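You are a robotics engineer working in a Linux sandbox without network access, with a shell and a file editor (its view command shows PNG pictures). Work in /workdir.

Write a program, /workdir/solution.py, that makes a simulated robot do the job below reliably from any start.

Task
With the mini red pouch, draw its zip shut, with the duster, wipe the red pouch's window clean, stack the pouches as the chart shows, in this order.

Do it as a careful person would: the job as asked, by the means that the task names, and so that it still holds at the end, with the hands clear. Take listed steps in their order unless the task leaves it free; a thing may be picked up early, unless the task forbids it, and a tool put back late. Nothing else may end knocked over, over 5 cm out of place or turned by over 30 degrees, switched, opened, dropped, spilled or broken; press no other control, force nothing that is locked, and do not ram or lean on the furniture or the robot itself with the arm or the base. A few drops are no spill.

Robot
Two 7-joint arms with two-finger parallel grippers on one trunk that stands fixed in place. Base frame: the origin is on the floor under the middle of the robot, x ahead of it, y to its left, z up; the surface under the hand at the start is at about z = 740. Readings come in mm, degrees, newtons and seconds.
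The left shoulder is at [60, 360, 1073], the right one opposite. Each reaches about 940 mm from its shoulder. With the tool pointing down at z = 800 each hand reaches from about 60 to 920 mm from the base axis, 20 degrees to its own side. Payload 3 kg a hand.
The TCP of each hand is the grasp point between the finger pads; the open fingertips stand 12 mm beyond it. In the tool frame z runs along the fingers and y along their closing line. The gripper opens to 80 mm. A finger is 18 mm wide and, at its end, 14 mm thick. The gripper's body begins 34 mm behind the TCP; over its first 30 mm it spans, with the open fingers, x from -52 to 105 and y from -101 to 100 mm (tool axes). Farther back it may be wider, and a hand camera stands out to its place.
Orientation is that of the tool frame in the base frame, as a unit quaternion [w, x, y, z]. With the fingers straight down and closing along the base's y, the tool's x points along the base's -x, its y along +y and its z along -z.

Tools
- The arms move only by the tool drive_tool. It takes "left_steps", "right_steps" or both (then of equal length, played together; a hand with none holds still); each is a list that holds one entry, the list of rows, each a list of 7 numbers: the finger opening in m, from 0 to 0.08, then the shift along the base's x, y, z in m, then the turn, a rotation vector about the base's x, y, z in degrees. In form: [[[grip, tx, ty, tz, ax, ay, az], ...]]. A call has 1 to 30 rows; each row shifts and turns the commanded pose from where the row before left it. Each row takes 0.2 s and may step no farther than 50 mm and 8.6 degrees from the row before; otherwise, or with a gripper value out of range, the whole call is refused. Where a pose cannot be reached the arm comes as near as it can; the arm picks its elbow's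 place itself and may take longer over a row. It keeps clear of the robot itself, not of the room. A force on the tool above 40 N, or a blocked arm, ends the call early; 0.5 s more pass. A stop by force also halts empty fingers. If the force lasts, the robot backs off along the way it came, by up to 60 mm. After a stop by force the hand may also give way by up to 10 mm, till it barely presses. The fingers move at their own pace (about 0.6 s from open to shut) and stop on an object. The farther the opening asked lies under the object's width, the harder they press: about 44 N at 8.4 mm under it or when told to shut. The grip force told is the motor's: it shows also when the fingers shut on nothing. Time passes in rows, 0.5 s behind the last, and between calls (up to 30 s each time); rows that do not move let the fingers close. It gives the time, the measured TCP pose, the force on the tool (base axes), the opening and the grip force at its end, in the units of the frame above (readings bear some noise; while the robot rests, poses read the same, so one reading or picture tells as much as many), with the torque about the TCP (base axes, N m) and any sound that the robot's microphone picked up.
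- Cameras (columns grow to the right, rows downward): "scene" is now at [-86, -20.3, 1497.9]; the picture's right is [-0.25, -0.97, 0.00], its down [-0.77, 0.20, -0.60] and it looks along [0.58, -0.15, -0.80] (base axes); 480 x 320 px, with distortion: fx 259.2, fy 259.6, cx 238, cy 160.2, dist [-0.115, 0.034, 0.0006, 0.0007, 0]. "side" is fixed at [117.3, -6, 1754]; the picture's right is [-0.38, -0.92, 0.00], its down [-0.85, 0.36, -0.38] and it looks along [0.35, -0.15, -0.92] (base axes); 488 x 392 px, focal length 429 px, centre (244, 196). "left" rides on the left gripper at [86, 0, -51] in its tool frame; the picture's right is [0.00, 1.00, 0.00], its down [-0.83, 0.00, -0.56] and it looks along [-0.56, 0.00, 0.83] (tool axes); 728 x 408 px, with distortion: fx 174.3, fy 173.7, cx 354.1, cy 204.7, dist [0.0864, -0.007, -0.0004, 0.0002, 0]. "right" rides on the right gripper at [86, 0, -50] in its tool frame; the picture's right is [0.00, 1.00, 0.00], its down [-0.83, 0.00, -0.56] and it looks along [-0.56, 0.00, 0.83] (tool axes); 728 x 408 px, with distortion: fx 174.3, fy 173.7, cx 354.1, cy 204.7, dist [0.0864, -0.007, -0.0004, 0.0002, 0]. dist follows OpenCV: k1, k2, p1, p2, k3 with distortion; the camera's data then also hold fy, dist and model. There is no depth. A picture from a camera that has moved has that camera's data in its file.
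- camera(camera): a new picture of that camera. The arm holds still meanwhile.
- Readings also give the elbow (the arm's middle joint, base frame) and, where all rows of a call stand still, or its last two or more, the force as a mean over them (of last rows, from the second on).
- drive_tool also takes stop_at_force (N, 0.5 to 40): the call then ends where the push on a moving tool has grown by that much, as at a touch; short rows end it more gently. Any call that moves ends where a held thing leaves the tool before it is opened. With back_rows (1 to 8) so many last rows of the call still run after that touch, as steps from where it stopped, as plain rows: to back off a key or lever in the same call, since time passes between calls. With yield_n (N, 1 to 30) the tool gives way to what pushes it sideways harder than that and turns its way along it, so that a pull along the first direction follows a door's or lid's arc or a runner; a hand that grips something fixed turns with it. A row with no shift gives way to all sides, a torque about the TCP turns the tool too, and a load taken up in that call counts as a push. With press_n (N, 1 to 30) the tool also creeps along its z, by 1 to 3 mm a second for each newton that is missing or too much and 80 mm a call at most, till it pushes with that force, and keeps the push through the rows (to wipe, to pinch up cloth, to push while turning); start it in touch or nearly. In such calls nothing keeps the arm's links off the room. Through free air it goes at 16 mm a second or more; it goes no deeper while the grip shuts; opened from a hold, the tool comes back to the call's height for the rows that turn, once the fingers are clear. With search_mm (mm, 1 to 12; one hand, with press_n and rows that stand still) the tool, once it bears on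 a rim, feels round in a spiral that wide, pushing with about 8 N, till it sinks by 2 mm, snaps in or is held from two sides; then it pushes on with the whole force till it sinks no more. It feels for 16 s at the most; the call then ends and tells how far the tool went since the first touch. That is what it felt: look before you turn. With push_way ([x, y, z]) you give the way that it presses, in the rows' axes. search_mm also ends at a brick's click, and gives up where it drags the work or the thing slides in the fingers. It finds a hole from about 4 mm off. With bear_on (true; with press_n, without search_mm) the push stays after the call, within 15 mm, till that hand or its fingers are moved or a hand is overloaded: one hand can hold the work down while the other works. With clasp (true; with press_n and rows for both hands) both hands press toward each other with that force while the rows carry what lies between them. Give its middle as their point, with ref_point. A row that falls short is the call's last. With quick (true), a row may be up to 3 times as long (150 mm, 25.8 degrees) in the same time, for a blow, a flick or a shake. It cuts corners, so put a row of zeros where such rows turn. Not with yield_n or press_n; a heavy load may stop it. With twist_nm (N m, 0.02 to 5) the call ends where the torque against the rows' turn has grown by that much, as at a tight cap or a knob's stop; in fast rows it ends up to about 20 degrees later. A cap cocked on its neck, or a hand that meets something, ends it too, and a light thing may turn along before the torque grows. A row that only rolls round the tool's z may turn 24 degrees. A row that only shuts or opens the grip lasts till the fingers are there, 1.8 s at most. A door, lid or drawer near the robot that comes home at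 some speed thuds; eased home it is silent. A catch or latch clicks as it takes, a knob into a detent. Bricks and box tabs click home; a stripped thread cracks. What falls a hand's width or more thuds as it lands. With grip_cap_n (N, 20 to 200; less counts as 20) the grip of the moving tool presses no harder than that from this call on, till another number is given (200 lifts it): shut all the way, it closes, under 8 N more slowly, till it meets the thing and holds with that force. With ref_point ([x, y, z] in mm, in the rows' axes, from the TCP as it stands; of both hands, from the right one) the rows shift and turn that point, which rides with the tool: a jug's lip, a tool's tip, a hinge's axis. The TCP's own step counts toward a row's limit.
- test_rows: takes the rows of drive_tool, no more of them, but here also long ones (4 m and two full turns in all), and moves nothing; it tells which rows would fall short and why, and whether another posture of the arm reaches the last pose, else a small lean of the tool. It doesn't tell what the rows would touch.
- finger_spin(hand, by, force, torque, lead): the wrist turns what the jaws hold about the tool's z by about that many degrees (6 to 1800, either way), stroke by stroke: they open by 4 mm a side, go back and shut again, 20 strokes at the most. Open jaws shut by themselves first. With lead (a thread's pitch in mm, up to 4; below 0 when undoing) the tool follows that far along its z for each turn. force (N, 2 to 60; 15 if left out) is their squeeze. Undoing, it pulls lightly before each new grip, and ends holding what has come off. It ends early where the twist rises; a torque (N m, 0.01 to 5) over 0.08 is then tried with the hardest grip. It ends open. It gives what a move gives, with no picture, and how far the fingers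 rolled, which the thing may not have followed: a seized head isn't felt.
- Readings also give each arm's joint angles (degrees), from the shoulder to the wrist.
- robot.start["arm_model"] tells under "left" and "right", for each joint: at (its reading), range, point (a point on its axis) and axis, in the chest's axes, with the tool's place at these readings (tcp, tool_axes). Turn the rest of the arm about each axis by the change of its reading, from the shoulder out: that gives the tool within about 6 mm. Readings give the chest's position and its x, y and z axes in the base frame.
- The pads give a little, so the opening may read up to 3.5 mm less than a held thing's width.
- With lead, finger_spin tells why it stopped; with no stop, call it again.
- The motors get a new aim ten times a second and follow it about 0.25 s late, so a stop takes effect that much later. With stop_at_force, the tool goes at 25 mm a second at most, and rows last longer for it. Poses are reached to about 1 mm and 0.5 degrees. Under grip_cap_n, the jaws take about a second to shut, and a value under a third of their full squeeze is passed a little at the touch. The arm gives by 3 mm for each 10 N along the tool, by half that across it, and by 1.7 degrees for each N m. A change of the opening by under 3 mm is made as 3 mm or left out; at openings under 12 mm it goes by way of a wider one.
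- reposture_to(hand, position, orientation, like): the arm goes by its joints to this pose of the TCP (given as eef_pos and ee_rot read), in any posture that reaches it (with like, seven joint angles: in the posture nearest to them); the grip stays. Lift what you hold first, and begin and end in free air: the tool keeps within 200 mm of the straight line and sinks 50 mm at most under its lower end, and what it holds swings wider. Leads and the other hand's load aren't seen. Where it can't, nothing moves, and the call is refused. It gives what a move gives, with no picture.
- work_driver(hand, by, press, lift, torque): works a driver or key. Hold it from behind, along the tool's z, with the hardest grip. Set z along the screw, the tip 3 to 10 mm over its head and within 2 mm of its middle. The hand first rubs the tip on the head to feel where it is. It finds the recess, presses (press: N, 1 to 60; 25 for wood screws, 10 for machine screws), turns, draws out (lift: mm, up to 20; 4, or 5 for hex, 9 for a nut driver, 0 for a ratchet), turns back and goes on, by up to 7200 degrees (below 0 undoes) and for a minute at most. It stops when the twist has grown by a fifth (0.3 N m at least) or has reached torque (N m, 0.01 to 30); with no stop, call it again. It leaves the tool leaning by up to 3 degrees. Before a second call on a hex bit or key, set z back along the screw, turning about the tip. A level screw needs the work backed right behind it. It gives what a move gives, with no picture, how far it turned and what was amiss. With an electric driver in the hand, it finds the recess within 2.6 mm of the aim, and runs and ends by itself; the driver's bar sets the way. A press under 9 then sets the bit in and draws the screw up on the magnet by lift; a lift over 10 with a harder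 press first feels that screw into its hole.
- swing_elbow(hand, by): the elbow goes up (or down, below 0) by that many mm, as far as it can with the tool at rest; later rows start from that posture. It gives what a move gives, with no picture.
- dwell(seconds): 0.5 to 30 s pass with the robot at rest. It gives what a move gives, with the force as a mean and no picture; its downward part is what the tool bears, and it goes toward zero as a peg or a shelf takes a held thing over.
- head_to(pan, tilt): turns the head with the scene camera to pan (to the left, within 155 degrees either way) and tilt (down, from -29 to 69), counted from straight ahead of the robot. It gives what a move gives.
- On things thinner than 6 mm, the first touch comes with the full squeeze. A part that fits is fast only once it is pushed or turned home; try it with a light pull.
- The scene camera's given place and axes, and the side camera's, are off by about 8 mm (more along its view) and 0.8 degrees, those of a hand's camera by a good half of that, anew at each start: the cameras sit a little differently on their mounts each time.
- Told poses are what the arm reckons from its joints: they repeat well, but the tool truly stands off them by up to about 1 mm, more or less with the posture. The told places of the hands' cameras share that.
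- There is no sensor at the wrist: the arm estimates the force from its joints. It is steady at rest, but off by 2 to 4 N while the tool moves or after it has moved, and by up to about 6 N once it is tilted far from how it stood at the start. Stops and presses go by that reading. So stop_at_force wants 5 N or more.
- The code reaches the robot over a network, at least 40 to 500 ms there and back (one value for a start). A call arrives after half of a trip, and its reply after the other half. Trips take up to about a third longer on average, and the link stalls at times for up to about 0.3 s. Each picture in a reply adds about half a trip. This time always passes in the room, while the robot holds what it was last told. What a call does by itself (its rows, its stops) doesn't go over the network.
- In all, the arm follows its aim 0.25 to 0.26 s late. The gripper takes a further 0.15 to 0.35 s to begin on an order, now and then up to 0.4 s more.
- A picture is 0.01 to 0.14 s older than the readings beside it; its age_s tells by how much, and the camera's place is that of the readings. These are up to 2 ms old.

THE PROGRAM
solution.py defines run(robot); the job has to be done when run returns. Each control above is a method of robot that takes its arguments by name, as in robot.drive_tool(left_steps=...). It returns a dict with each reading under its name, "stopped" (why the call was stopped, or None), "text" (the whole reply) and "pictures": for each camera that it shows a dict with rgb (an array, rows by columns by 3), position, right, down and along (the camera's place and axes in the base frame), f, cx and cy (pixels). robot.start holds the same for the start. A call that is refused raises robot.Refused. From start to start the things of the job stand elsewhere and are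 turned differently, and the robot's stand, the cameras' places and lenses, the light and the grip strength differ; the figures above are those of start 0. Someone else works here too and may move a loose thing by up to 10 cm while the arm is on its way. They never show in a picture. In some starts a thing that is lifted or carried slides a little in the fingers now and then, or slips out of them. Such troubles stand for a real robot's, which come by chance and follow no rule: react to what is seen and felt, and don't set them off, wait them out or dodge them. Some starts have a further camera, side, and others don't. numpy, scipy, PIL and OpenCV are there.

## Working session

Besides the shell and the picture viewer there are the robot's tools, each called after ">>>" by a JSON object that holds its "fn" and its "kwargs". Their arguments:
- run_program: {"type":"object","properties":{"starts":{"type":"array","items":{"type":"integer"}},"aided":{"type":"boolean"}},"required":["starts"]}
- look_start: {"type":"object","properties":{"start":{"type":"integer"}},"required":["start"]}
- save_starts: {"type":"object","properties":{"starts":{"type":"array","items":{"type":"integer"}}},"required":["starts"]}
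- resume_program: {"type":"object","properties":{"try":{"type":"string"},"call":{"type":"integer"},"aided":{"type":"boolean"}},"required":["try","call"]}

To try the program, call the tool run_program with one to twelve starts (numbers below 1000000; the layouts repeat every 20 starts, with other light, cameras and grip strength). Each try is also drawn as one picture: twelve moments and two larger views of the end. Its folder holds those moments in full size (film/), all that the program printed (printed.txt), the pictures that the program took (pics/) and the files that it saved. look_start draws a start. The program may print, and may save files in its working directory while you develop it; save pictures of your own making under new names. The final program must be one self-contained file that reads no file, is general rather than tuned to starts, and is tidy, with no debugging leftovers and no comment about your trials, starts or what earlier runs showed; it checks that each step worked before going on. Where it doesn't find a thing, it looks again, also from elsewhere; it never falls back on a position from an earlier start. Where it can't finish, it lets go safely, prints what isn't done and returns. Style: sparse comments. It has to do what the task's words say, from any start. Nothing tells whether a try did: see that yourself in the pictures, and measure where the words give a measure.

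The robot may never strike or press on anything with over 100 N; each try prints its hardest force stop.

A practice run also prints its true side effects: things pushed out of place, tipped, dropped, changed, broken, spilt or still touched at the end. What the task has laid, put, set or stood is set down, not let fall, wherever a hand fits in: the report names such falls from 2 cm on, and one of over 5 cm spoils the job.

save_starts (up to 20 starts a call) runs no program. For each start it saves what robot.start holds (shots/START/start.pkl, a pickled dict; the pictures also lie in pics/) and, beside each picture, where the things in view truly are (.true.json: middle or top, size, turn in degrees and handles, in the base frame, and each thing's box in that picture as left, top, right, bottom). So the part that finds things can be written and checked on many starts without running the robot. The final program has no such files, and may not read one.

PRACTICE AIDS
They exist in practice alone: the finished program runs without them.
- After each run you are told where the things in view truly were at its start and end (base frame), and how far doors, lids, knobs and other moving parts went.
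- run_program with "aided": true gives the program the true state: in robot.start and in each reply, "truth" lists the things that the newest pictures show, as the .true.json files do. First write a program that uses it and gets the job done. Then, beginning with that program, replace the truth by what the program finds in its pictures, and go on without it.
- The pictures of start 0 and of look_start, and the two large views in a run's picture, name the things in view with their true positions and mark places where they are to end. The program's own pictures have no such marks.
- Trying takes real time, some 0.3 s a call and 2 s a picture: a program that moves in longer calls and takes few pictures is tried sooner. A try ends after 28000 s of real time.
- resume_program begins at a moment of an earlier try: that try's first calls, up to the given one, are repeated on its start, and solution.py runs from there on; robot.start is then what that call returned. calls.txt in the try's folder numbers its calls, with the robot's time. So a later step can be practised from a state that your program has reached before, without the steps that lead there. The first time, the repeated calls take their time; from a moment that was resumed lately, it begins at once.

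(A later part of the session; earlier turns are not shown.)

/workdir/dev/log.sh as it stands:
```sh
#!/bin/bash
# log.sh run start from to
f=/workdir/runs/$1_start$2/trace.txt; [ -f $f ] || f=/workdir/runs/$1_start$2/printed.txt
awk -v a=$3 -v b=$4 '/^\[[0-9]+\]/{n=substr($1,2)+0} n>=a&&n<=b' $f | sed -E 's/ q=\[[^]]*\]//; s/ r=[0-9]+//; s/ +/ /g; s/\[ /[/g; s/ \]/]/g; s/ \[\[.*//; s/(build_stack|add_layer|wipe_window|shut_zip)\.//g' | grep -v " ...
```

```bash
cd /workdir && cat src/p4_job.py
```

```text
# ---------------------------------------------------------------- the job

TABLE = 740.0
CARD_HANG = 87.0
SLID = 0  # DEV
PINCH = {'blue': 5.5, 'red': 0.0}
ARC = {'blue': ((2, 100), (-16, 90), (-32, 74), (-41, 58)), 'red': ((24, 108), (-4, 98), (-27, 79), (-41, 58))}


class Job:
    def __init__(self, robot):
        self.rig = Rig(robot)
        self.left, self.right = self.rig.left, self.rig.right
        self.floor, self.bias = TABLE + 10, np.zeros(3)
        self.things, self.chart, self.stack, self.lifted = {}, [], [], []
        self.slider, self.duster_place, self.halves_wiped, self.half_turns = -40.0, None, 0, 0
        self.fetched, self.card_width, self.stack_seen = False, np.inf, 0.0

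    def attempt(self, step, *arguments, tries=4):
        for remaining in range(tries - 1, -1, -1):
            try:
                return step(*arguments)
            except Trouble as trouble:
                print(f'{step.__name__}: {trouble}')
                self.let_go()
                if not remaining:
                    raise

    def let_go(self):
        for arm in (self.left, self.right):
            arm.sync()
            try:
                if arm.source:
                    self.put_back(arm)
                if arm.grip == 0:
                    arm.move(grip=28, rest=2, slack=np.inf)
                if apart(arm.pos, arm.home) > 50:
                    arm.rise(45, 15)
                    arm.move(arm.pos + (0, 40 * arm.sign, 90), slack=np.inf)
                    arm.park()
            except Trouble as trouble:
                print(f'clearing the {arm.side} hand: {trouble}')

    def put_back(self, arm):
        """Returns the load to where it was taken; if it has been lost, it will be sought under the hand."""
        (kind, pos, angles), arm.source = arm.source, None
        if arm.holds():
            arm.rise(max(self.rig.clear + 75 - arm.pos[2], 0), 20)
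            arm.travel(at_height(pos, arm.pos[2]), angles)
            arm.move(pos + Z * 3, pace=5, stop_at_force=8)
        elif kind != 'card':
            self.things[kind][0] = Thing(at_height(arm.pos, self.floor + THICK[kind]))

    # -- looking

    def hover(self, arm, kind, thing, yaw, shift=0.0):
        height = {'plate': 230, 'card': 210, 'duster': 200, 'rack': 190}.get(kind, 170)
        eye = thing.pos + shift + Z * height - heading(yaw) * (35 + 20 * abs(np.sin(np.radians(yaw - thing.yaw))))
        arm.aim(eye + vec(-40, 105, 0) * (kind == 'rack'), (yaw, 0, 0))

    def locate(self, arm, kind, guess, yaw=0.0):
        """Looks from straight above; failing that, from higher up and from all round."""
        shifts = [vec(0, 0, 110), vec(0, 130, 90), vec(0, -130, 90), vec(-110, 0, 90)]
        shift, sighted = np.zeros(3), False
        for _ in range(8):
            try:
                self.hover(arm, kind, guess, yaw, shift)
            except Trouble:
                if not shift.any():
                    raise
                arm.sync()
            thing, quality = find(arm.look(), kind, Thing(guess.pos + shift * (0.6, 0.6, 0), guess.yaw))
            off = apart(thing.pos, guess.pos)
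            shows = quality > (0.35 if sighted and off < 10 else 0.55)
            if shows and not shift.any() and off < (170 if kind == 'rack' else 35):
                return thing
            if shows:
                guess, shift, sighted = thing, np.zeros(3), True
            elif shifts:
                shift = shifts.pop(0)
            else:
                break
        raise Trouble(f'the {kind} thing was not found')

    def update(self, arm, kind, yaw=0.0):
        try:
            thing = self.locate(arm, kind, self.things[kind][0], yaw)
        except Trouble:
            self.let_go()
            self.resurvey(kind)
            raise
        self.things[kind][0] = Thing(thing.pos, wrap(thing.yaw, -10))
        return self.things[kind][0]

    def resurvey(self, kind):
        """Seeks things of a kind all over the board; one too many is the one on the stack."""
        found = find_layout(self.rig.overview(), self.floor, self.rig.wall).get(kind, [])
        found.sort(key=lambda thing: apart(thing.pos, self.things['plate'][0].pos))
        spare = len(found) - len(self.things[kind])
        if spare >= 0:
            self.things[kind] = [Thing(pos + self.bias, yaw) for pos, yaw in found[spare:]]

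    def survey(self):
        rig = self.rig
        rig.drive({arm: [Goal(arm.home, (0, 0, 0), 80)] for arm in (self.left, self.right)}, slack=60)
        view, rough = self.scan(('red', 'blue'))
        rig.wall = max(pouch.pos[0] for pouch in rough['red'] + rough['blue']) + 50
        self.study_chart(view)
        red = self.gauge(rough['red'][0])
        _, rough = self.scan(('red', 'duster', 'plate', 'rack') + ('blue',) * self.chart.count('blue'), view)
        self.bias = np.clip(red.pos - rough['red'][0].pos, -35, 35)
        self.things = {kind: [Thing(pos + self.bias, yaw) for pos, yaw in things] for kind, things in rough.items()}
        self.things['red'] = [red]

    def scan(self, wanted, view=None):
        for pan in (None, None, -10, -40, 20):
            if pan is not None:
                self.right.park()
                self.rig.call('head_to', pan=pan, tilt=50)
            view = view or self.rig.overview()
            layout = find_layout(view, self.floor, self.rig.wall)
            if all(len(layout.get(kind, ())) >= wanted.count(kind) for kind in wanted):
                return view, layout
            view = None
        raise Trouble('not all things of the job were found')

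    def gauge(self, guess):
        """Feels the board's height, and takes the right camera's tilt from two views of the red pouch."""
        arm = self.right
        red = self.locate(arm, 'red', guess)
        shots = [arm.shot]
        spot = find_bare_spot(arm.view(*arm.shot), at_height(red.pos, self.floor))
        if spot is None:
            raise Trouble('no bare spot shows on the board')
        arm.travel(at_height(spot, TABLE + 42), (0, 0, 0), 0)
        if not arm.move(at_height(spot, TABLE), pace=0.5, stop_at_force=6):
            raise Trouble('the board was not felt')
        self.floor = arm.pos[2] - TIP - 0.3
        self.rig.clear = self.floor + 155
        red = Thing(at_height(red.pos, self.floor + THICK['red']), red.yaw)
        self.hover(arm, 'red', red, 110.0)
        shots.append(arm.shoot())

        def mismatch(*tilt):
            arm.tilt = vec(*tilt, 0)
            a, b = (find(arm.view(*shot), 'red', red)[0].pos for shot in shots)
            return (a - b)[:2]

        gaps = np.array([mismatch(*tilt) for tilt in ((0.03, 0), (0, 0.03), (-0.03, 0), (0, -0.03))])
        tilt = np.linalg.lstsq((gaps[2:] - gaps[:2]).T / 0.06, gaps.mean(axis=0), rcond=None)[0]
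        arm.tilt = vec(*tilt, 0) * (norm(tilt) < 0.04)
        return find(arm.view(*shots[1]), 'red', red)[0]

    def study_chart(self, overview):
        """Reads the chart, whose distance is also that of the wall."""
        arm, safe = self.left, self.rig.wall
        guess = find_chart_bar(overview, safe + 70)
        eyes, points = [], []
        for aside in (90, -90, 0, -250, 250):
            arm.aim(vec(safe - 230, aside + (0 if guess is None else guess[1]), self.floor + 380), (0, 30, 0))
            view = arm.look()
            point = find_chart_bar(view, safe)
            if point is not None:
                eyes, points = eyes + [view.eye], points + [point]
            if len(points) == 2:
                break
        else:
            raise Trouble('the chart was not found')
        bar = crossing(eyes, points)
        self.rig.wall = bar[0] - 2
        for back, height in ((160, 230), (190, 260), (150, 200)):
            arm.aim(at_height(bar - X * back, self.floor + height), (0, 45, 0))
            self.chart = read_chart(arm.look(), bar, self.floor)
            if self.chart.count('red') == 1 and 'blue' in self.chart:
                return arm.park()
        raise Trouble('the chart could not be read')

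    # -- the zip

    def view_pull(self, red, expected):
        arm, views, (slider, inward) = self.right, [], zip_track(expected)
        for aside in (-38, 38):
            eye = red.at(*(slider - 72 * heading(inward + aside) + Z * 105))
            arm.aim(eye, (red.yaw + np.clip(inward + aside / 2, 45, 150), 0, 0), over=not views)
            views.append(arm.look())
        return find_pull(views, red, expected)

    def locate_pull(self, red):
        expected, others = self.slider, [0.0, ZIP_END, -40.0]
        for _ in range(6):
            s, tip, quality = self.view_pull(red, expected)
            if quality > 0.35 and abs(s - expected) < 20:
                return s, tip
            if quality < 0.35 and not others:
                break
            expected = s if quality > 0.35 else others.pop(0)
        raise Trouble('the pull was not found')

    def shut_zip(self):
        self.update(self.right, 'plate')
        red = self.update(self.right, 'red', 70.0)
        self.slider, tip = self.locate_pull(red)
        if self.slider > ZIP_END - 20 and self.zip_is_shut(red):
            return
        self.draw_zip(red, self.slider, tip)
        self.slider = ZIP_END - 5
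        if not self.zip_is_shut(self.update(self.right, 'red', 70.0)):
            raise Trouble('the slider is not at its end')

    def zip_is_shut(self, red):
        arm, (end, inward), places = self.right, zip_track(ZIP_END), []
        for aside in (-20, 5):
            eye = red.at(*(end - 50 * heading(inward + aside) + Z * 44))
            arm.aim(eye, (red.yaw + 150, 28, 0), over=not places)
            places.append(find_slider(arm.look(), red))
        s, quality = np.mean(places, axis=0)
        if quality > 0.4:
            self.slider = s
        return quality > 0.4 and s > ZIP_END - 3.5

    def draw_zip(self, red, start, tip):
        """The fingers face the pouch from the pull's tip and swing the pull out as they close."""
        arm, slider = self.right, zip_track(start)[0]
        core = vec(*np.clip(tip[:2], CORNER - POUCH, POUCH - CORNER), 0)
        facing = wrap(np.degrees(np.arctan2(*(core - tip)[1::-1])), 90, 360)
        yaw, first, last = np.clip(facing, (15, 85, 145), 175)
        length = (slider - core) @ heading(yaw) + CORNER + 12
        opening = 2 * abs((tip - slider) @ heading(yaw + 90)) + 22

        def goal(s, yaw, pitch, height, pace=5.0):
            outward = X * 0.3 * max(s - max(start, 32), 0)  # keeps the pull taut round the last corner
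            pos = red.at(*(zip_track(s)[0] - length * heading(yaw) + outward))
            height = max(height, np.interp(self.things['plate'][0].gap(PLATE, pos), (21, 33), (24, 14)))
            return Goal(at_height(pos, self.floor + height), (red.yaw + yaw, pitch, 0), pace=pace)

        lean = min(arm.lean(*goal(start, yaw, 0, 0)[:2]), 8)
        height = np.clip(THICK['red'] + tip[2], 14.5 + lean / 10, 24)
        above, low = goal(start, yaw, -lean, 70, 30)._replace(grip=opening), goal(start, yaw, -lean, height, 8)
        closer = np.clip(CORNER + 12 - apart(tip, core), 0, 4)  # for a pull that hangs down the wall
        arm.follow([above, Goal(), Goal(), low, Goal(low.pos + closer * heading(red.yaw + yaw))])
        arm.move(grip=0, rest=2, grip_cap_n=200)
        if not arm.holds() or arm.opening > 2.6:
            raise Trouble('the pull is not between the fingers')
        arm.follow([goal(start, a, -lean, 17) for a in np.linspace(yaw, first, 10)])
        path = [goal(s, np.clip(zip_track(s)[1], first, last), np.interp(s, (-30, 50), (-lean, 13)), 17)
                for s in np.linspace(start, ZIP_END + 18, 24)]
        arm.follow(path[:1])
        aside = at_height(red.at(0, 230), self.rig.clear)
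        self.hold(red.at(-4, 35), (red.yaw + last - 210, 16 + (last - 145) / 5, 0), 50, aside)
        arm.follow(path + [Goal()] * 2, slack=10)
        arm.move(grip=14, rest=2)
        arm.move(arm.pos - heading(arm.angles[0]) * 15 + Z * 12, pace=8)
        self.left.rise(60, 12)
        self.left.move(aside)
        self.left.park()

    def hold(self, point, angles, grip, via):
        arm = self.left
        arm.travel(via, angles)
        arm.follow([Goal(point + (0, 40, 60), grip=grip), Goal(point + Z * 30, pace=25),
                    Goal(at_height(point, self.floor + 23), pace=8)])
        arm.move(rest=3, press_n=20, bear_on=True, push_way=[0, 0, -1])

    # -- the window

    def wipe_window(self):
        arm = self.right
        self.take_duster()
        arm.move(at_height(arm.pos, self.rig.clear), pace=25)
        while self.halves_wiped < 2:
            if self.halves_wiped > self.half_turns:
                self.turn_pouch()
            self.wipe_half()
        self.left.park()
        _, pos, angles = self.duster_place
        arm.travel(pos + Z * 65, angles)
        if apart(self.lay_duster(pos).pos, pos) > 30:
            self.take_duster()
            self.lay_duster(pos)

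    def lay_duster(self, pos):
        arm = self.right
        arm.move(pos + Z * 4, pace=4, stop_at_force=8)
        arm.move(grip=50, rest=1)
        arm.source = None
        arm.move(pos + Z * 90, pace=25)
        return self.update(arm, 'duster')

    def take_duster(self):
        arm = self.right
        for yaw, height, grip in ((0, 14.0, 44), (70, 12.5, 60), (0, 11.5, 70)):
            duster = self.update(arm, 'duster')
            lean = arm.lean(duster.pos, (yaw, 0, 0))
            height += lean / 10 + (THICK['red'] - 2) * (self.things['red'][0].gap(POUCH, duster.pos) == 0)
            pos, angles = at_height(duster.pos, self.floor + height), (yaw, -lean, 0)
            arm.follow([Goal(pos + Z * 70, angles, grip, 25), Goal(pos + Z * 25, pace=20), Goal(pos, pace=7)])
            arm.move(grip=0, rest=2, grip_cap_n=200)
            if arm.holds():
                self.duster_place = arm.source = self.duster_place or ('duster', pos, angles)
                return
        raise Trouble('the duster could not be pinched up')

    def stand_by(self):
        red = self.things['red'][0]
        self.right.travel(at_height(red.at(20, -200), self.rig.clear + 10), (red.yaw + 90, 28, 0))

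    def wipe_half(self):
        """Wipes the right half of the window while the left hand holds the other."""
        arm = self.right
        for _ in range(3):
            self.stand_by()
            red = self.update(self.left, 'red', -90.0)
            self.hold(red.at(0, 60), (red.yaw - 90, 20, 0), 44, red.at(0, 100, 110))
            angles = (red.yaw + 90, 28, -arm.lean(red.at(-30, -58), (red.yaw + 90, 28, 0)))
            arm.follow([Goal(red.at(0, -60, 100), angles, pace=30), Goal(red.at(0, -35, 70), pace=20),
                        Goal(red.at(0, -35, 3), pace=12)])
            arm.follow([Goal(red.at(x, y, z), pace=17) for x in (0, 15, 30, 22, 7, -7, -22, -30, -15)
                        for y, z in ((-58, 3), (0, -1), (-58, 3))], slack=10)
            if not arm.holds():
                raise Trouble('the duster has left the fingers')
            arm.move(red.at(0, -70, 120), pace=25)
            self.stand_by()
            self.left.rise(60, 12)
            if apart(self.update(self.left, 'red', -90.0).at(0, -40), red.at(0, -40)) < 25:
                self.halves_wiped += 1
                return
        raise Trouble('the pouch slides about under the duster')

    def turn_pouch(self):
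        """Half a turn under the spread fingers, far enough from the plate for the corners to pass."""
        arm, red, plate = self.left, self.things['red'][0], self.things['plate'][0]
        spot = red.pos
        while plate.gap(PLATE, spot) < 95 and apart(spot, red.pos) < 25:
            spot = spot + Y * 5
        arm.travel(red.pos + Z * 40, (red.yaw, 0, 0), 80)
        arm.follow([Goal(red.pos - Z, pace=10), Goal(), Goal(spot - Z, pace=5), Goal(angles=(-188, 0, 0)), Goal(),
                    Goal(spot + Z * 50, pace=15)])
        self.things['red'] = [Thing(spot)]
        self.half_turns += 1

    # -- the stack

    def build_stack(self):
        self.stack = [('plate', self.attempt(self.update, self.right, 'plate'))]
        for kind in self.chart:
            self.fetched = False
            self.attempt(self.add_layer, kind)

    def target(self, kind=None):
        """Where the next layer goes: on the top one, a little toward the plate's middle."""
        plate, top = self.stack[0][1], self.stack[-1][1]
        shift = np.clip((plate.pos - top.pos) / 2, -4, 4) * (1, 1, 0)
        return Thing(top.pos + shift + Z * THICK.get(kind, 0), plate.yaw)

    def add_layer(self, kind):
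        arm = self.right
        if self.fetched:
            self.hover(arm, kind, self.target(kind), 0.0)
            layer, quality = find(arm.look(), kind, self.target(kind))
            self.fetched = quality > 0.5 and apart(layer.pos, self.target().pos) < 80
        if not self.fetched and kind == 'card':
            self.take_card()
            self.fetched = True
            self.bring_card()
            self.lay_card()
        elif not self.fetched:
            self.choose_pouch(kind)
            self.take_pouch(arm, kind)
            self.fetched = True
            self.lay_pouch(arm, kind, self.target())
        spot = self.target(kind)
        layer = self.locate(arm, kind, spot)
        print('LAYER', kind, spot.local(layer.pos)[:2], round(layer.yaw - spot.yaw, 1))  # DEV
        for _ in range(3):
            if not 8 < apart(layer.pos, spot.pos) < 85:
                break
            if len(self.stack) == 1:
                self.centre_card(layer, spot)
            elif not self.square_up(kind, layer, spot):
                break
            layer = self.locate(arm, kind, spot)
            print('LAYER again', spot.local(layer.pos)[:2], round(layer.yaw - spot.yaw, 1))  # DEV
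        if apart(layer.pos, spot.pos) > 25:
            raise Trouble(f'the {kind} layer does not lie on the stack')
        if kind != 'card':
            self.things[kind].pop(0)
        self.stack.append((kind, layer))
        self.stack_seen = self.rig.state['t']
        self.rig.clear = max(self.rig.clear, layer.pos[2] + 70)

    def square_up(self, kind, layer, spot):
        """Pushes the edge that stands out most with the sides of both fingers, if the wall leaves room."""
        arm, off = self.right, spot.local(layer.pos)
        axis = int(abs(off[1]) > abs(off[0]))
        out = heading(spot.yaw + 90 * axis) * np.sign(off[axis])
        half, yaw = CARD if kind == 'card' else POUCH, wrap(spot.yaw + 90 * axis, 20)
        angles = (yaw, 15 * (out[0] > 0.5), 0)
        end = spot.pos + out * (half[axis] + 9) - Z * 3
        touch = end + out * (abs(off[axis]) + 40 * abs(np.radians(layer.yaw - spot.yaw)))
        if self.rig.past_wall(touch + out * 4, angles) > 0:
            return False
        arm.travel(touch + out * 10 + Z * 40, angles, 50)
        arm.follow([Goal(touch + out * 10, pace=8), Goal(end, pace=3), Goal(), Goal(end + out * 6, pace=3),
                    Goal(end + out * 6 + Z * 40, pace=15)])
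        return True

    def take_card(self):
        arm = self.right
        card = self.locate(arm, 'rack', self.things['rack'][0])
        if abs(card.pos[1] - arm.pos[1]) < 40:
            card = self.locate(arm, 'rack', Thing(card.pos - Y * 20))
        pos, angles = at_height(card.pos, self.floor + CARD_HANG), (card.yaw, 0, 0)
        arm.move(card.pos + Z * 30, angles, 16, pace=25, rest=3)
        if arm.move(pos, pace=5, stop_at_force=7):
            raise Trouble('a finger met the cards')
        arm.move(grip=0, rest=5, grip_cap_n=200)
        if not arm.holds():
            raise Trouble('no card is between the fingers')
        arm.source = 'card', pos, angles
        if SLID: arm.move(grip=12, rest=2); arm.move(pos + Z * SLID * (len(self.stack) + 1) / 8, pace=5); arm.move(grip=0, rest=5)  # DEV
        arm.follow([Goal(pos + Z * 30, pace=12), Goal(pos + Z * 145, pace=25)])

    def bring_card(self):
        """Over the stack, checks that the card has not slid; the first card, felt on the plate, sets the measure."""
        arm = self.right
        height = max(arm.pos[2], self.target().pos[2] + 145)
        for _ in range(4):
            kind, top = self.stack[-1]
            arm.travel(at_height(top.at(0, 30), height), (top.yaw + 90, 0, 0))
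            view = arm.look()
            seen, quality = find(view, kind, top)
            if quality > 0.4 and self.stack_moved(seen):
                continue
            width = edge_width(view, *arm.measured())
            print('WIDTH', kind, round(quality, 2), round(width, 2), round(width / self.card_width, 2))  # DEV
            if kind == 'plate':
                self.card_width = width
                if self.regrip_card(-8, 0):
                    continue
            elif width < 0.87 * self.card_width:
                self.regrip_card(23 - 20 * width / self.card_width, 3)
            return
        raise Trouble('the card does not stay put in the fingers')

    def stack_moved(self, seen):
        """Takes in where the top layer has been seen; if it is far off, the whole stack has gone along."""
        kind, top = self.stack[-1]
        moved = apart(seen.pos, top.pos) > 20
        if moved:
            self.stack = [(name, Thing(seen.at(*top.local(layer.pos)), layer.yaw + seen.yaw - top.yaw))
                          for name, layer in self.stack]
        self.stack[-1] = kind, seen
        return moved

    def regrip_card(self, least, sag):
        """Stands a card that has slid at least so far on the stack; tells whether it needed a new grip."""
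        arm, level = self.right, self.stack[-1][1].pos + Z * CARD_HANG
        arm.move(level + Z * 38, pace=15)
        arm.move(level + Z * least, pace=1.2, stop_at_force=7)
        slid = arm.pos[2] - level[2] >= 4
        if slid:
            arm.move(grip=12, rest=2)
            arm.move(level - Z * sag, pace=5)
            arm.move(grip=0, rest=5)
            if not arm.holds():
                raise Trouble('the card has left the fingers')
        arm.move(level + Z * 25, pace=15)
        return slid

    def lay_card(self):
        """Stands the card on the far rim and lets it lean down on the lower finger."""
        arm, (kind, top), roll = self.right, self.stack[-1], 30.0
        yaw, way, foot = top.yaw + 90, heading(top.yaw), top.at(36 if kind == 'plate' else 44, 0)
        pos = foot - tool(yaw, 0, roll)[:, 2] * CARD_HANG
        arm.follow([Goal(at_height(pos, arm.pos[2]), pace=25), Goal(pos + Z * 25, (yaw, 0, roll), pace=20),
                    Goal(pos + Z * 2, pace=6)])
        arm.move(grip=80)
        arm.source = None

        def support(lean, ahead=0.0):
            angles = (yaw, 0, np.interp(lean, (54, 90), (roll, 10)))
            ledge = foot + way * ahead + 106 * (Z * np.cos(np.radians(lean)) - way * np.sin(np.radians(lean)))
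            return Goal(ledge - tool(*angles) @ vec(0, 40, -3), angles, pace=6 if ahead else 10)

        flat = 80 if kind == 'plate' else 91.5
        arm.follow([support(lean) for lean in np.linspace(54, 80, 7)]
                   + [support(min(flat, 87), 5), support(flat, 5), Goal(), support(flat, -12)])

    def centre_card(self, card, spot):
        """Slides the card over the plate under the spread fingertips."""
        arm, back = self.right, -np.clip(card.pos[0] - spot.pos[0] + 10, 0, 35) * X
        offset = back @ turn(Z, card.yaw) + Z * TIP
        arm.travel(card.at(*offset) + Z * 8, (card.yaw, 0, 0), 70)
        if arm.move(arm.pos - Z * 15, pace=0.8, stop_at_force=5):
            end = Goal(at_height(spot.at(*offset), arm.pos[2]), (spot.yaw, 0, 0), pace=3)
            arm.follow([Goal(), Goal(), end, Goal()], press_n=5)
        arm.rise(30, 10)

    def vacant(self):
        """A bare place on the board where a pouch has lain."""
        plate, pouches = self.stack[0][1], self.things['blue'] + self.things['red']
        return next((Thing(at_height(pos, self.floor), yaw) for pos, yaw in self.lifted
                     if plate.gap(PLATE, pos) > 75 and all(apart(pos, other.pos) > 135 for other in pouches)), None)

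    def choose_pouch(self, colour):
        """Puts the nearest pouch of the colour first; the left hand brings it over if it is out of reach."""
        def far(pouch):
            return apart(pouch.pos - X * 45, self.right.shoulder) > REACH

        pouches, vacant = self.things[colour], self.vacant()
        pouches.sort(key=lambda pouch: (far(pouch) and not vacant, apart(pouch.pos, self.stack[0][1].pos)))
        if far(self.update(self.right, colour, 90.0)) and vacant:
            self.right.park()
            self.update(self.left, colour, -90.0)
            self.take_pouch(self.left, colour)
            self.lay_pouch(self.left, colour, vacant)
            pouches[0] = Thing(vacant.pos + Z * THICK[colour])
            self.left.park()
        if self.rig.state['t'] > self.stack_seen + 15:
            self.stack_moved(self.locate(self.right, *self.stack[-1]))
            self.update(self.right, colour, 90.0)

    def take_pouch(self, arm, colour):
        """Pinches the long wall on the robot's side."""
        pouch = self.things[colour][0]
        pos, angles = pouch.at(-44.5, 0, -PINCH[colour]), (pouch.yaw - 90 * arm.sign, 0, 0)
        arm.follow([Goal(pos + Z * 80, angles, 34, 25), Goal(pos + Z * 30, pace=20), Goal(pos, pace=8)])
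        arm.move(grip=0, rest=3, grip_cap_n=20)
        if not arm.holds():
            raise Trouble('the pouch is not between the fingers')
        arm.source, way = (colour, pos, angles), heading(pouch.yaw)
        self.lifted.append(pouch)
        arm.follow([Goal(pos + way * 10 + Z * 40, pace=10), Goal(pos + way * 20 + Z * 150, pace=18)])

    def lay_pouch(self, arm, colour, spot):
        """It hangs from the fingers, so its far side touches first and the hand swings down about that."""
        pos, angles = spot.at(-46.5, 0, THICK[colour] - PINCH[colour]), (spot.yaw - 90 * arm.sign, 0, 0)
        near = spot.at(ARC[colour][0][0], 0, 120)
        above = at_height(near, max(arm.pos[2], near[2] + 20))
        arm.follow([Goal(at_height(arm.pos, above[2]), pace=25), Goal(above, angles, pace=22), Goal(), Goal(),
                    Goal(near, pace=15)])
        arm.follow([Goal(spot.at(x, 0, z), pace=8) for x, z in ARC[colour]] + [Goal(pos + Z * 7, pace=6)])
        arm.move(grip=28, rest=2)
        arm.source = None
        arm.follow([Goal(pos + Z * 28, pace=5), Goal(pos + Z * 66, grip=80, pace=10)])
```

```bash
cd /workdir && cat dev/tl.sh; cat dev/trace.py; ls runs/048_start67 runs/048_start63; wc -l runs/048_start67/printed.txt; tail -120 runs/048_start67/printed.txt | cut -c1-220
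```

```text
#!/bin/bash
# tl.sh run start from to [filter]: compact log with truth on the same line
/workdir/dev/log.sh $1 $2 $3 $4 200 | grep -vE "${5:-xxxx}" | sed -E 's/t=[0-9.]+ //; s/ g=[0-9.]+//; s/ e=[0-9.]+//; s/ T packing card /C/; s/ T mini blue pouch /B/; s/ T mini red pouch /R/; s/ T white stacking plate /P/; s/ T duster /D/; s/\.0\b//g; s/, /,/g' | sed -E "${F:-s/ F=\[[^]]*\]//}" | awk '/^\[/{printf "\n%s",$0; next}{printf " |%s",$0}'; echo


# ---- development tracing
import pickle as _pk, time as _tm, sys as _sys
np.set_printoptions(suppress=True, precision=1, linewidth=220)
_call = Rig.call
_print = print; _LOG = open('trace.txt', 'w')
def print(*a):
    _print(*a, file=_LOG, flush=True)
    if not str(a[0]).startswith(('[', ' ', 'SURVEY', 'LAYER')): _print(f'@{_N[0]}', *[str(x)[:110] for x in a])
_N = [0]; _T0 = _tm.time(); _SEEN = {}
def _traced(self, name, **a):
    o = _call(self, name, **a); _N[0] += 1
    f = _sys._getframe(1); names = []
    while f and f.f_code.co_name != 'run':
        if f.f_code.co_name not in ('drive', 'follow', 'move', 'picture', 'look', 'shoot', 'travel', 'aim', 'hover', 'attempt', '<lambda>', '<listcomp>', '<genexpr>'): names.append(f.f_code.co_name)
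        f = f.f_back
    tag = '.'.join(names[::-1][-3:])
    if name == 'camera':
        c = a['camera']; arm = getattr(self, c, None); tag = getattr(self, 'tag', None) or tag; self.tag = None
        _pk.dump({**o['pictures'][c], 'cam': c, 'mount': arm and arm.mount, 'tilt': arm and arm.tilt, 'truth': o.get('truth'), 'read': {k: v for k, v in self.state.items() if k not in ('pictures', 'arm_model')}}, open(f'{_N[0]:03d}_{tag}.pkl', 'wb'))
        print(f'[{_N[0]}] pic {c} {tag}')
    else:
        for arm in (self.left, self.right):
            if arm.side + '_steps' in a or a.get('hand') == arm.side:
                print(f"[{_N[0]}] t={o.get('t')} r={_tm.time()-_T0:.0f} {tag} {arm.side[0]} {arm.reading('eef_pos')} a={np.round(arm.angles).astype(int)} e={arm.error():.1f} F={arm.reading('contact_force')} o={arm.opening} g={arm.reading('gripper_force')} q={np.round(arm.reading('joint angles')).astype(int)}" + (f" STOP {o['stopped']}" if o.get('stopped') else '') + (f" SND {o['sound']}" if o.get('sound') else ''))
    for t in o.get('truth') or []:
        if not any(w in t['name'] for w in ('pouch', 'card', 'duster', 'plate')): continue
        key = (t['name'], *t['centre'], t.get('yaw'), t.get('tilt'))
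        if not any(k[0] == key[0] and max(abs(np.array(k[1:4]) - key[1:4])) < 2 and k[4:] == key[4:] for k in _SEEN):
            _SEEN[key] = 1
            print('        T', t['name'], [int(v) for v in t['centre']], t.get('yaw', ''), t.get('tilt', ''), t.get('top_z', ''), [[int(v) for v in c[:2]] for c in t.get('corners', [])] or '')
    return o
Rig.call = _traced
def truth(rig, name): return [t for t in rig.state.get('truth') or [] if name in t['name']]
def _logged(f):
    def g(*a):
        o = f(*a); print('    >>', f.__name__, *[x for x in a if isinstance(x, str)], str(o).replace('np.float64', '').replace('array', '')[:700]); return o
    return g
_find = find
def find(view, kind, guess):
    t, q = _find(view, kind, guess); print(f'    >> find {kind} {t.pos} yaw {t.yaw:.1f} q={q:.2f} (guess {guess.pos} {guess.yaw:.0f})'); return t, q
find_pull, find_slider, read_chart, crossing = map(_logged, (find_pull, find_slider, read_chart, crossing))
def closeup(job, kind, p, asides=(-15, 15)):
    arm = job.right; slider, inward = zip_track(62.)
    for k, aside in enumerate(asides):
        eye = at_height(p.at(*(slider - 48 * heading(inward + aside))), job.floor + 62)
        arm.aim(eye, (p.yaw + 150, 28, 0), over=not k)
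        job.rig.tag = f'close_{kind}'; arm.shoot(); print('    CLOSE', kind, p.pos.tolist(), float(p.yaw))
runs/048_start63:
001___init__.__init__.__init__.pkl
002___init__.__init__.__init__.pkl
004_survey.scan.overview.pkl
006_survey.study_chart.pkl
008_survey.study_chart.pkl
010_survey.study_chart.pkl
013_survey.gauge.locate.pkl
021_survey.gauge.pkl
023_shut_zip.update.locate.pkl
025_shut_zip.update.locate.pkl
028_shut_zip.locate_pull.view_pull.pkl
030_shut_zip.locate_pull.view_pull.pkl
048_shut_zip.update.locate.pkl
051_shut_zip.zip_is_shut.pkl
053_shut_zip.zip_is_shut.pkl
056_take_duster.update.locate.pkl
063_wipe_half.update.locate.pkl
077_wipe_half.update.locate.pkl
085_wipe_half.update.locate.pkl
099_wipe_half.update.locate.pkl
109_lay_duster.update.locate.pkl
111_take_duster.update.locate.pkl
120_lay_duster.update.locate.pkl
122_build_stack.update.locate.pkl
124_add_layer.take_card.locate.pkl
130_build_stack.add_layer.bring_card.pkl
140_build_stack.add_layer.locate.pkl
149_build_stack.add_layer.locate.pkl
151_choose_pouch.update.locate.pkl
161_build_stack.add_layer.locate.pkl
163_add_layer.take_card.locate.pkl
169_build_stack.add_layer.bring_card.pkl
175_build_stack.add_layer.locate.pkl
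182_build_stack.add_layer.locate.pkl
185_choose_pouch.update.locate.pkl
195_build_stack.add_layer.locate.pkl
197_add_layer.take_card.locate.pkl
203_build_stack.add_layer.bring_card.pkl
209_build_stack.add_layer.locate.pkl
211_choose_pouch.update.locate.pkl
220_build_stack.add_layer.locate.pkl
222_add_layer.take_card.locate.pkl
228_build_stack.add_layer.bring_card.pkl
234_build_stack.add_layer.locate.pkl
241_build_stack.add_layer.locate.pkl
243_choose_pouch.update.locate.pkl
252_build_stack.add_layer.locate.pkl
calls.txt
film
film.png
pics
printed.txt
solution.py
trace.txt

runs/048_start67:
001___init__.__init__.__init__.pkl
002___init__.__init__.__init__.pkl
004_survey.scan.overview.pkl
006_survey.study_chart.pkl
008_survey.study_chart.pkl
010_survey.study_chart.pkl
013_survey.gauge.locate.pkl
021_survey.gauge.pkl
023_shut_zip.update.locate.pkl
025_shut_zip.update.locate.pkl
028_shut_zip.locate_pull.view_pull.pkl
030_shut_zip.locate_pull.view_pull.pkl
048_shut_zip.update.locate.pkl
051_shut_zip.zip_is_shut.pkl
053_shut_zip.zip_is_shut.pkl
056_take_duster.update.locate.pkl
063_wipe_half.update.locate.pkl
077_wipe_half.update.locate.pkl
085_wipe_half.update.locate.pkl
099_wipe_half.update.locate.pkl
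109_lay_duster.update.locate.pkl
111_take_duster.update.locate.pkl
120_lay_duster.update.locate.pkl
122_build_stack.update.locate.pkl
124_add_layer.take_card.locate.pkl
130_build_stack.add_layer.bring_card.pkl
140_build_stack.add_layer.locate.pkl
149_build_stack.add_layer.locate.pkl
158_build_stack.add_layer.locate.pkl
160_choose_pouch.update.locate.pkl
170_build_stack.add_layer.locate.pkl
172_add_layer.take_card.locate.pkl
178_build_stack.add_layer.bring_card.pkl
184_build_stack.add_layer.locate.pkl
191_build_stack.add_layer.locate.pkl
194_choose_pouch.update.locate.pkl
204_build_stack.add_layer.locate.pkl
206_add_layer.take_card.locate.pkl
212_build_stack.add_layer.bring_card.pkl
218_build_stack.add_layer.locate.pkl
225_build_stack.add_layer.locate.pkl
227_choose_pouch.update.locate.pkl
236_build_stack.add_layer.locate.pkl
238_add_layer.take_card.locate.pkl
240_add_layer.take_card.locate.pkl
246_build_stack.add_layer.bring_card.pkl
252_build_stack.add_layer.locate.pkl
259_build_stack.add_layer.locate.pkl
261_choose_pouch.update.locate.pkl
270_build_stack.add_layer.locate.pkl
calls.txt
film
film.png
pics
printed.txt
solution.py
trace.txt
0 runs/048_start67/printed.txt
```

```bash
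cd /workdir && cat src/p3_arm.py src/p5_run.py
```

```text
# ---------------------------------------------------------------- arms

class Trouble(Exception):
    pass


REACH = 778.0
Goal = namedtuple('Goal', 'pos angles grip pace', defaults=(None, None, None, 45.0))


def box(xs, ys, zs):
    return np.array(list(itertools.product(xs, ys, zs)), float)


HAND = np.vstack([box((-24, 24), (-102, 102), (-34,)), box((-32, 32), (-104, 104), (-60, -100)),
                  box((-52,), (-25, 25), (-52, -100)), box((108,), (-22, 22), (-38, -85))]
                 + [54 * heading(np.arange(0.0, 360, 45)) - Z * back for back in (160, 295)])


def finger(opening):
    return np.vstack([box((-10, 10), (-1, 15), (13, -4)), box((-11, 11), (14, 27), (-18, -36))]) + Y * opening / 2


class Arm:
    def __init__(self, rig, side):
        self.rig, self.side = rig, side
        self.sign = 1 if side == 'left' else -1
        self.shoulder = vec(60, 360 * self.sign, 1073)
        self.home = vec(420, 580 * self.sign, 1020)
        self.angles, self.grip, self.source = np.zeros(3), 80.0, None
        self.mount, self.tilt, self.shot = None, np.zeros(3), None
        self.sync()
        self.calibrate(rig.picture(side))

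    def reading(self, name):
        return np.array(self.rig.state[f'{self.side}_{name}'], float)

    @property
    def opening(self):
        return float(self.reading('opening'))

    def measured(self):
        return self.reading('eef_pos'), Rotation.from_quat(np.roll(self.reading('ee_rot'), -1)).as_matrix()

    def sync(self):
        self.pos, rot = self.measured()
        yaw, pitch, roll = Rotation.from_matrix(rot @ DOWN).as_euler('ZYX', degrees=True)
        self.angles = vec(wrap(yaw, self.angles[0], 360), -pitch, -roll)

    def error(self):
        pos, rot = self.measured()
        return max(norm(pos - self.pos), 2 * norm(rotvec(rot @ tool(*self.angles).T)))

    def holds(self):
        return self.grip == 0 and self.opening > 0.25

    def lean(self, pos, angles):
        """How far the hand has to lean away from the shoulder to leave the arm room."""
        return float(np.clip((370 - apart(wrist(pos, angles), self.shoulder)) / 5.5, 0, 15))

    def rows(self, goals):
        rows = []
        for goal in goals:
            pos = self.pos if goal.pos is None else goal.pos
            angles = self.angles if goal.angles is None else vec(*goal.angles)
            self.grip = self.grip if goal.grip is None else goal.grip
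            n = int(max(norm(pos - self.pos) / goal.pace, norm(angles - self.angles) / 7.5) + 0.98) or 1
            for p, a in zip(np.linspace(self.pos, pos, n + 1)[1:], np.linspace(self.angles, angles, n + 1)[1:]):
                shift, spin = self.rig.off_wall(p, a) - self.pos, rotvec(tool(*a) @ tool(*self.angles).T)
                parts = int(max(norm(shift) / 49, norm(spin) / 8.5)) + 1
                shift = np.round(shift / parts, 1)
                rows += [np.r_[self.grip / 1000, shift / 1000, spin / parts].tolist()] * parts
                self.pos, self.angles = self.pos + shift * parts, a
        return rows

    def follow(self, goals, **options):
        return self.rig.drive({self: goals}, **options)

    def move(self, pos=None, angles=None, grip=None, pace=45.0, rest=0, **options):
        return self.follow([Goal(pos, angles, grip, pace)] + [Goal()] * rest, **options)

    def rise(self, height, pace=45.0):
        self.move(self.pos + Z * height, pace=pace, slack=np.inf)
        self.sync()

    def swing(self, pos, angles):
        """By the joints, with the elbow up, and outward where the hand leans that way."""
        x, y, _ = wrist(pos, angles) - self.shoulder
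        bearing, out = np.degrees(np.arctan2(y, x)), 100 * max(0, -self.sign * tool(*angles)[1, 2])
        like = vec(-self.sign * bearing - out, 20, out, 125, 0, 35, self.sign * (angles[0] - bearing))
        quaternion = np.roll(Rotation.from_matrix(tool(*angles)).as_quat(), 1)
        self.pos, self.angles = pos, angles
        reply = self.rig.call('reposture_to', hand=self.side, position=pos.tolist(),
                              orientation=quaternion.tolist(), like=like.tolist())
        if reply['stopped'] or self.error() > 8:
            raise Trouble(reply['stopped'] or 'the arm fell short')

    def travel(self, pos, angles, grip=None):
        """Up, across and down; a swing bulges outward, so near the wall it goes in two parts."""
        rig, angles = self.rig, vec(*angles)
        if self.pos[2] < rig.clear - 15:
            self.rise(rig.clear - self.pos[2])
        low = pos[2] < rig.clear - 15
        above = rig.off_wall(at_height(pos, rig.clear) if low else pos, angles)
        shift, spin, bulge = above - self.pos, angles - self.angles, apart(above, self.pos) ** 2 / 800
        excess = max(rig.past_wall(self.pos + shift * k, self.angles + spin * k) + bulge * k * (1 - k)
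                     for k in (0.15, 0.3, 0.5, 0.7, 0.85))
        if excess > 2:
            self.swing(self.pos + shift / 2 - X * (15 + 2 * min(excess, 40)), self.angles + spin / 2)
        self.swing(above, angles)
        if low or grip not in (None, self.grip):
            self.move(pos, grip=grip)

    def park(self):
        self.travel(self.home, (0, 0, 0))

    def calibrate(self, picture):
        pos, rot = self.measured()
        view = View(picture, (picture['position'] - pos) @ rot, picture_axes(picture) @ rot)
        shift, quality = fit_mount(view, self.opening)
        self.mount = view.eye + shift * (quality > 0.5)

    def shoot(self):
        self.shot = self.rig.picture(self.side), *self.measured(), self.opening
        return self.shot

    def view(self, picture, pos, rot, opening):
        tilted = rot @ Rotation.from_rotvec(self.tilt).as_matrix()
        view = View(picture, pos + tilted @ self.mount, picture_axes(picture) @ rot @ tilted.T)
        body = box((-24, 26), np.linspace(-104, 104, 9), (-32, -50))
        for part in (finger(opening), finger(opening) * (1, -1, 1), body):
            outline = cv2.convexHull(view.project(pos + part @ rot.T).astype(np.int32))
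            cv2.fillConvexPoly(view.free, outline, 0)
        return view

    def look(self):
        return self.view(*self.shoot())

    def aim(self, eye, angles, over=True):
        pos = eye - tool(*angles) @ self.mount
        pos = pos - (pos - self.shoulder) * (1, 1, 0) * max(0, 1 - REACH / apart(pos, self.shoulder))
        (self.travel if over else self.move)(pos, angles, 80)


def wrist(pos, angles):
    return pos - tool(*angles)[:, 2] * 320


def picture_axes(picture):
    return vec(picture['right'], picture['down'], picture['along'])


class Rig:
    def __init__(self, robot):
        self.robot, self.state, self.gains = robot, dict(robot.start), {}
        self.wall, self.clear = np.inf, 900.0
        self.left, self.right = Arm(self, 'left'), Arm(self, 'right')

    def call(self, name, **arguments):
        try:
            reply = getattr(self.robot, name)(**arguments)
        except self.robot.Refused as refusal:
            raise Trouble(f'{name} was refused: {refusal}')
        self.state.update(reply)
        return reply

    def picture(self, camera):
        picture = self.call('camera', camera=camera)['pictures'][camera]
        if camera not in self.gains:
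            self.gains[camera] = white_balance(picture['rgb'])
        return {**picture, 'rgb': picture['rgb'] * self.gains[camera]}

    def overview(self):
        picture = self.picture('scene')
        return View(picture, vec(*picture['position']), picture_axes(picture))

    def past_wall(self, pos, angles):
        return pos[0] + (HAND @ tool(*angles)[0]).max() + 14 - self.wall

    def off_wall(self, pos, angles):
        return pos - X * max(0.0, self.past_wall(pos, angles))

    def drive(self, plans, slack=6.0, **options):
        """Plays the goals of one or both arms; tells whether an expected touch ended them."""
        rows = {arm: arm.rows(goals) for arm, goals in plans.items()}
        count = max(map(len, rows.values()))
        for arm in rows:
            rows[arm] += [[arm.grip / 1000] + [0.0] * 6] * (count - len(rows[arm]))
        for i in range(0, count, 30):
            steps = {f'{arm.side}_steps': [rows[arm][i:i + 30]] for arm in rows}
            stopped = self.call('drive_tool', **steps, **options)['stopped']
            if stopped:
                break
        pressed, error = 'press_n' in options, max(arm.error() for arm in rows)
        if stopped or pressed or error > slack:
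            for arm in rows:
                arm.sync()
            if not pressed and not (stopped and 'stop_at_force' in options):
                raise Trouble(stopped or f'the arm fell {error:.0f} mm short')
        return bool(stopped)


def run(robot):
    undone = ['shutting the zip', 'wiping the window', 'stacking the pouches']
    job = Job(robot)
    try:
        job.attempt(job.survey)
        for step in (job.shut_zip, job.wipe_window):
            job.attempt(step)
            undone.pop(0)
        job.build_stack()
        undone.pop(0)
    except Trouble:
        print('Not done:', ', '.join(undone))
    finally:
        job.let_go()
```

```bash
cd /workdir && cat dev/log.sh; sed -n '/^\[226\]/,$p' runs/048_start67/trace.txt | sed -E 's/t=[0-9.]+ //; s/ r=[0-9]+//; s/ g=[0-9.]+//; s/ e=[0-9.]+//; s/ q=\[.*\]//; s/ T packing card /C/; s/ T mini blue pouch /B/; s/ T mini red pouch /R/; s/ T white stacking plate /P/; s/ T duster /D/; s/\[\[.*//' | cut -c1-170
```

```text
#!/bin/bash
# log.sh run start from to
f=/workdir/runs/$1_start$2/trace.txt; [ -f $f ] || f=/workdir/runs/$1_start$2/printed.txt
awk -v a=$3 -v b=$4 '/^\[[0-9]+\]/{n=substr($1,2)+0} n>=a&&n<=b' $f | sed -E 's/ q=\[[^]]*\]//; s/ r=[0-9]+//; s/ +/ /g; s/\[ /[/g; s/ \]/]/g; s/ \[\[.*//; s/(build_stack|add_layer|wipe_window|shut_zip)\.//g' | grep -v " pic " | cut -c1-${5:-170}
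[226] update.locate.swing r [476.7 166.5 901.3] a=[90  0  0] F=[0.7 1.4 2.5] o=79.8
[227] pic right choose_pouch.update.locate
    >> find blue [480.1 131.  773.7] yaw -0.5 q=0.86 (guess [477.5 137.9 773.7] 0)
[228] build_stack.add_layer.take_pouch r [436.6 131.1 769.4] a=[90  0  0] F=[ 0.4 -0.6  3.8] o=34.2
       B[480, 129, 759]   772.0 
[229] build_stack.add_layer.take_pouch r [436.7 130.8 769.9] a=[90  0  0] F=[1.5 0.8 5.8] o=3.1
       B[477, 128, 760]   774.0 
[230] build_stack.add_layer.take_pouch r [455.6 130.6 917.7] a=[90  0  0] F=[-0.1  1.8  2.3] o=2.9
       B[469, 129, 865]   919.0 
[231] build_stack.add_layer.lay_pouch r [ 635.4 -235.6  931.4] a=[99  0  0] F=[ 0.1 -0.7  2.5] o=2.9
       B[649, -236, 879]   933.0 
[232] build_stack.add_layer.lay_pouch r [ 583.5 -243.9  838.4] a=[99  0  0] F=[1.4 0.9 3.4] o=3.1
       C[632, -237, 782] 99.0 1  
       C[629, -237, 806] 99.0 2  
       B[622, -240, 822]   839.0 
[233] build_stack.add_layer.lay_pouch r [ 583.5 -243.9  838.2] a=[99  0  0] F=[1.3 1.1 2.5] o=28.0
       C[629, -237, 807] 99.0 3  
       B[628, -239, 820]   834.0 
[234] build_stack.add_layer.lay_pouch r [ 583.4 -243.9  897.2] a=[99  0  0] F=[0.2 1.7 0.7] o=79.9
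       C[629, -237, 809] 99.0 6  
       B[628, -239, 824]   839.0 
[235] add_layer.locate.swing r [ 675.3 -235.9  963.9] a=[0 0 0] F=[-0.8 -0.1  0.6] o=79.9
[236] pic right build_stack.add_layer.locate
    >> find blue [ 627.8 -236.6  836.7] yaw 8.6 q=0.69 (guess [ 629.3 -236.6  836.7] 9)
LAYER blue [-1.5  0.2] -0.5
[237] take_card.locate.swing r [ 632.1 -375.2 1006.3] a=[0 0 0] F=[-2.   0.7  1.4] o=79.9
[238] pic right add_layer.take_card.locate
    >> find rack [ 625.1 -392.3  859.2] yaw -1.5 q=0.58 (guess [ 643.6 -480.2  859.2] 78)
[239] take_card.locate.swing r [ 634.3 -306.  1005.4] a=[0 0 0] F=[0.2 0.9 2.6] o=79.9
[240] pic right add_layer.take_card.locate
    >> find rack [ 624.6 -391.3  859.2] yaw -0.2 q=0.69 (guess [ 625.1 -412.3  859.2] 0)
[241] build_stack.add_layer.take_card r [ 624.4 -390.9  888.7] a=[0 0 0] F=[-1.1 -0.7  1.1] o=17.2
[242] build_stack.add_layer.take_card r [ 624.7 -391.5  836.5] a=[0 0 0] F=[-0.6 -0.9  3.7] o=17.2
[243] build_stack.add_layer.take_card r [ 624.4 -393.   836.1] a=[0 0 0] F=[-0.9 -2.8  2.9] o=1.5
[244] build_stack.add_layer.take_card r [ 624.8 -391.2  980.9] a=[0 0 0] F=[ 0.1 -0.3  2.3] o=1.5
       C[625, -391, 949] 0.0 90  
[245] add_layer.bring_card.swing r [ 623.5 -206.7  981.8] a=[99  0  0] F=[-1.  -0.6  0. ] o=1.5
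       C[623, -206, 950] 98.0 90  
[246] pic right build_stack.add_layer.bring_card
    >> find blue [ 626.3 -236.6  836.7] yaw 9.6 q=0.72 (guess [ 627.8 -236.6  836.7] 9)
[247] build_stack.add_layer.lay_card r [ 627.  -236.4  914. ] a=[100   0  30] F=[0.5 1.7 1.6] o=1.5
       C[643, -233, 886] 100.0 60  
[248] build_stack.add_layer.lay_card r [ 627.  -236.5  913.8] a=[100   0  30] F=[0.6 1.8 1.5] o=79.7
       C[629, -236, 867] 100.0 40  
       C[630, -237, 809] 99.0 7  
[249] build_stack.add_layer.lay_card r [ 593.3 -242.3  838.4] a=[100   0  10] F=[ 1.3 -0.2  2.7] o=79.7
       C[611, -239, 833] 100.0 2  
       B[625, -239, 820]   833.0 
[250] add_layer.locate.rise r [ 592.2 -242.   906.2] a=[100   0  10] F=[ 0.  -0.4  2. ] o=79.7
       C[613, -239, 836] 100.0 4  
       C[629, -237, 808] 99.0 5  
       B[627, -239, 822]   837.0 
[251] add_layer.locate.swing r [ 674.  -236.4 1005.4] a=[0 0 0] F=[-0.2 -0.2  1.5] o=79.7
[252] pic right build_stack.add_layer.locate
    >> find card [ 610.7 -238.5  838.7] yaw 10.1 q=0.77 (guess [ 628.  -237.8  838.7] 9)
LAYER card [-17.3   2. ] 1.0
[253] add_layer.square_up.swing r [ 536.6 -252.1  906.4] a=[9 0 0] F=[-1.3  0.6  2.1] o=79.7
[254] build_stack.add_layer.square_up r [ 537.  -252.1  875.2] a=[9 0 0] F=[ 1.3 -1.4  2.2] o=49.6
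[255] build_stack.add_layer.square_up r [ 558.6 -249.2  875.5] a=[9 0 0] F=[0.6 0.9 2.4] o=49.6
       C[627, -238, 835] 99.0 5  
       B[637, -238, 822]   837.0 
[256] add_layer.locate.rise r [ 558.7 -249.3  906.2] a=[9 0 0] F=[-0.9  1.   1.4] o=49.6
[257] add_layer.locate.swing r [ 674.1 -236.2 1005.6] a=[0 0 0] F=[-2.2  0.1  0.7] o=49.6
[258] build_stack.add_layer.locate r [ 674.  -236.2 1005.4] a=[0 0 0] F=[-2.2  0.1  0.6] o=79.7
[259] pic right build_stack.add_layer.locate
    >> find card [ 627.7 -235.9  838.7] yaw 8.9 q=0.72 (guess [ 628.  -237.8  838.7] 9)
LAYER again [-0.1  1.9] -0.2
[260] update.locate.swing r [476.8 -62.7 911.8] a=[90  0  0] F=[0.7 2.9 1.8] o=79.7
[261] pic right choose_pouch.update.locate
    >> find red [478.5 -93.1 785.2] yaw -8.2 q=0.90 (guess [478.1 -92.  785.2] -8)
[262] build_stack.add_layer.take_pouch r [434.7 -86.7 785.4] a=[82  0  0] F=[1.  1.2 4.1] o=33.9
[263] build_stack.add_layer.take_pouch r [434.7 -86.4 785.4] a=[82  0  0] F=[1.1 2.  4.3] o=2.9
       R[472, -92, 766]   786.0 
[264] build_stack.add_layer.take_pouch r [454.2 -89.2 934.6] a=[82  0  0] F=[-0.7  0.7 -1. ] o=2.8
       R[458, -92, 880]   936.0 
[265] build_stack.add_layer.lay_pouch r [ 635.2 -236.5  958.7] a=[99  0  0] F=[-0.8 -0.7  3.3] o=2.8
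       R[640, -238, 904]   960.0 
[266] build_stack.add_layer.lay_pouch r [ 582.7 -244.4  881.9] a=[99  0  0] F=[0.  0.5 3.3] o=2.9
       R[619, -239, 854]   883.0 
       C[627, -237, 832] 99.0 6  
       C[630, -236, 807] 98.0 4  
       B[637, -237, 819]   834.0 
[267] build_stack.add_layer.lay_pouch r [ 582.8 -244.8  881.3] a=[99  0  0] F=[0.7 0.6 3. ] o=27.9
       R[626, -238, 853]   874.0 
       C[629, -237, 832] 99.0 5  
       B[639, -237, 820]   834.0 
[268] build_stack.add_layer.lay_pouch r [ 582.3 -245.   940.8] a=[99  0  0] F=[ 0.1 -0.7  2.4] o=79.8
[269] add_layer.locate.swing r [ 674.4 -236.1 1001.5] a=[0 0 0] F=[-1.6  0.7  1.4] o=79.8
[270] pic right build_stack.add_layer.locate
    >> find red [ 627.2 -239.5  874.7] yaw 7.6 q=0.64 (guess [ 628.7 -237.5  874.7] 9)
LAYER red [-1.8 -1.7] -1.5
[271] let_go.rise r [ 674.7 -236.5 1046.5] a=[0 0 0] F=[-1.3 -0.2  1.2] o=79.8
[272] let_go r [ 674.4 -276.4 1136.1] a=[0 0 0] F=[0.4 0.8 2.6] o=79.8
[273] let_go.park.swing r [ 419.6 -579.7 1019.8] a=[0 0 0] F=[0.8 0.  1.3] o=79.8
```

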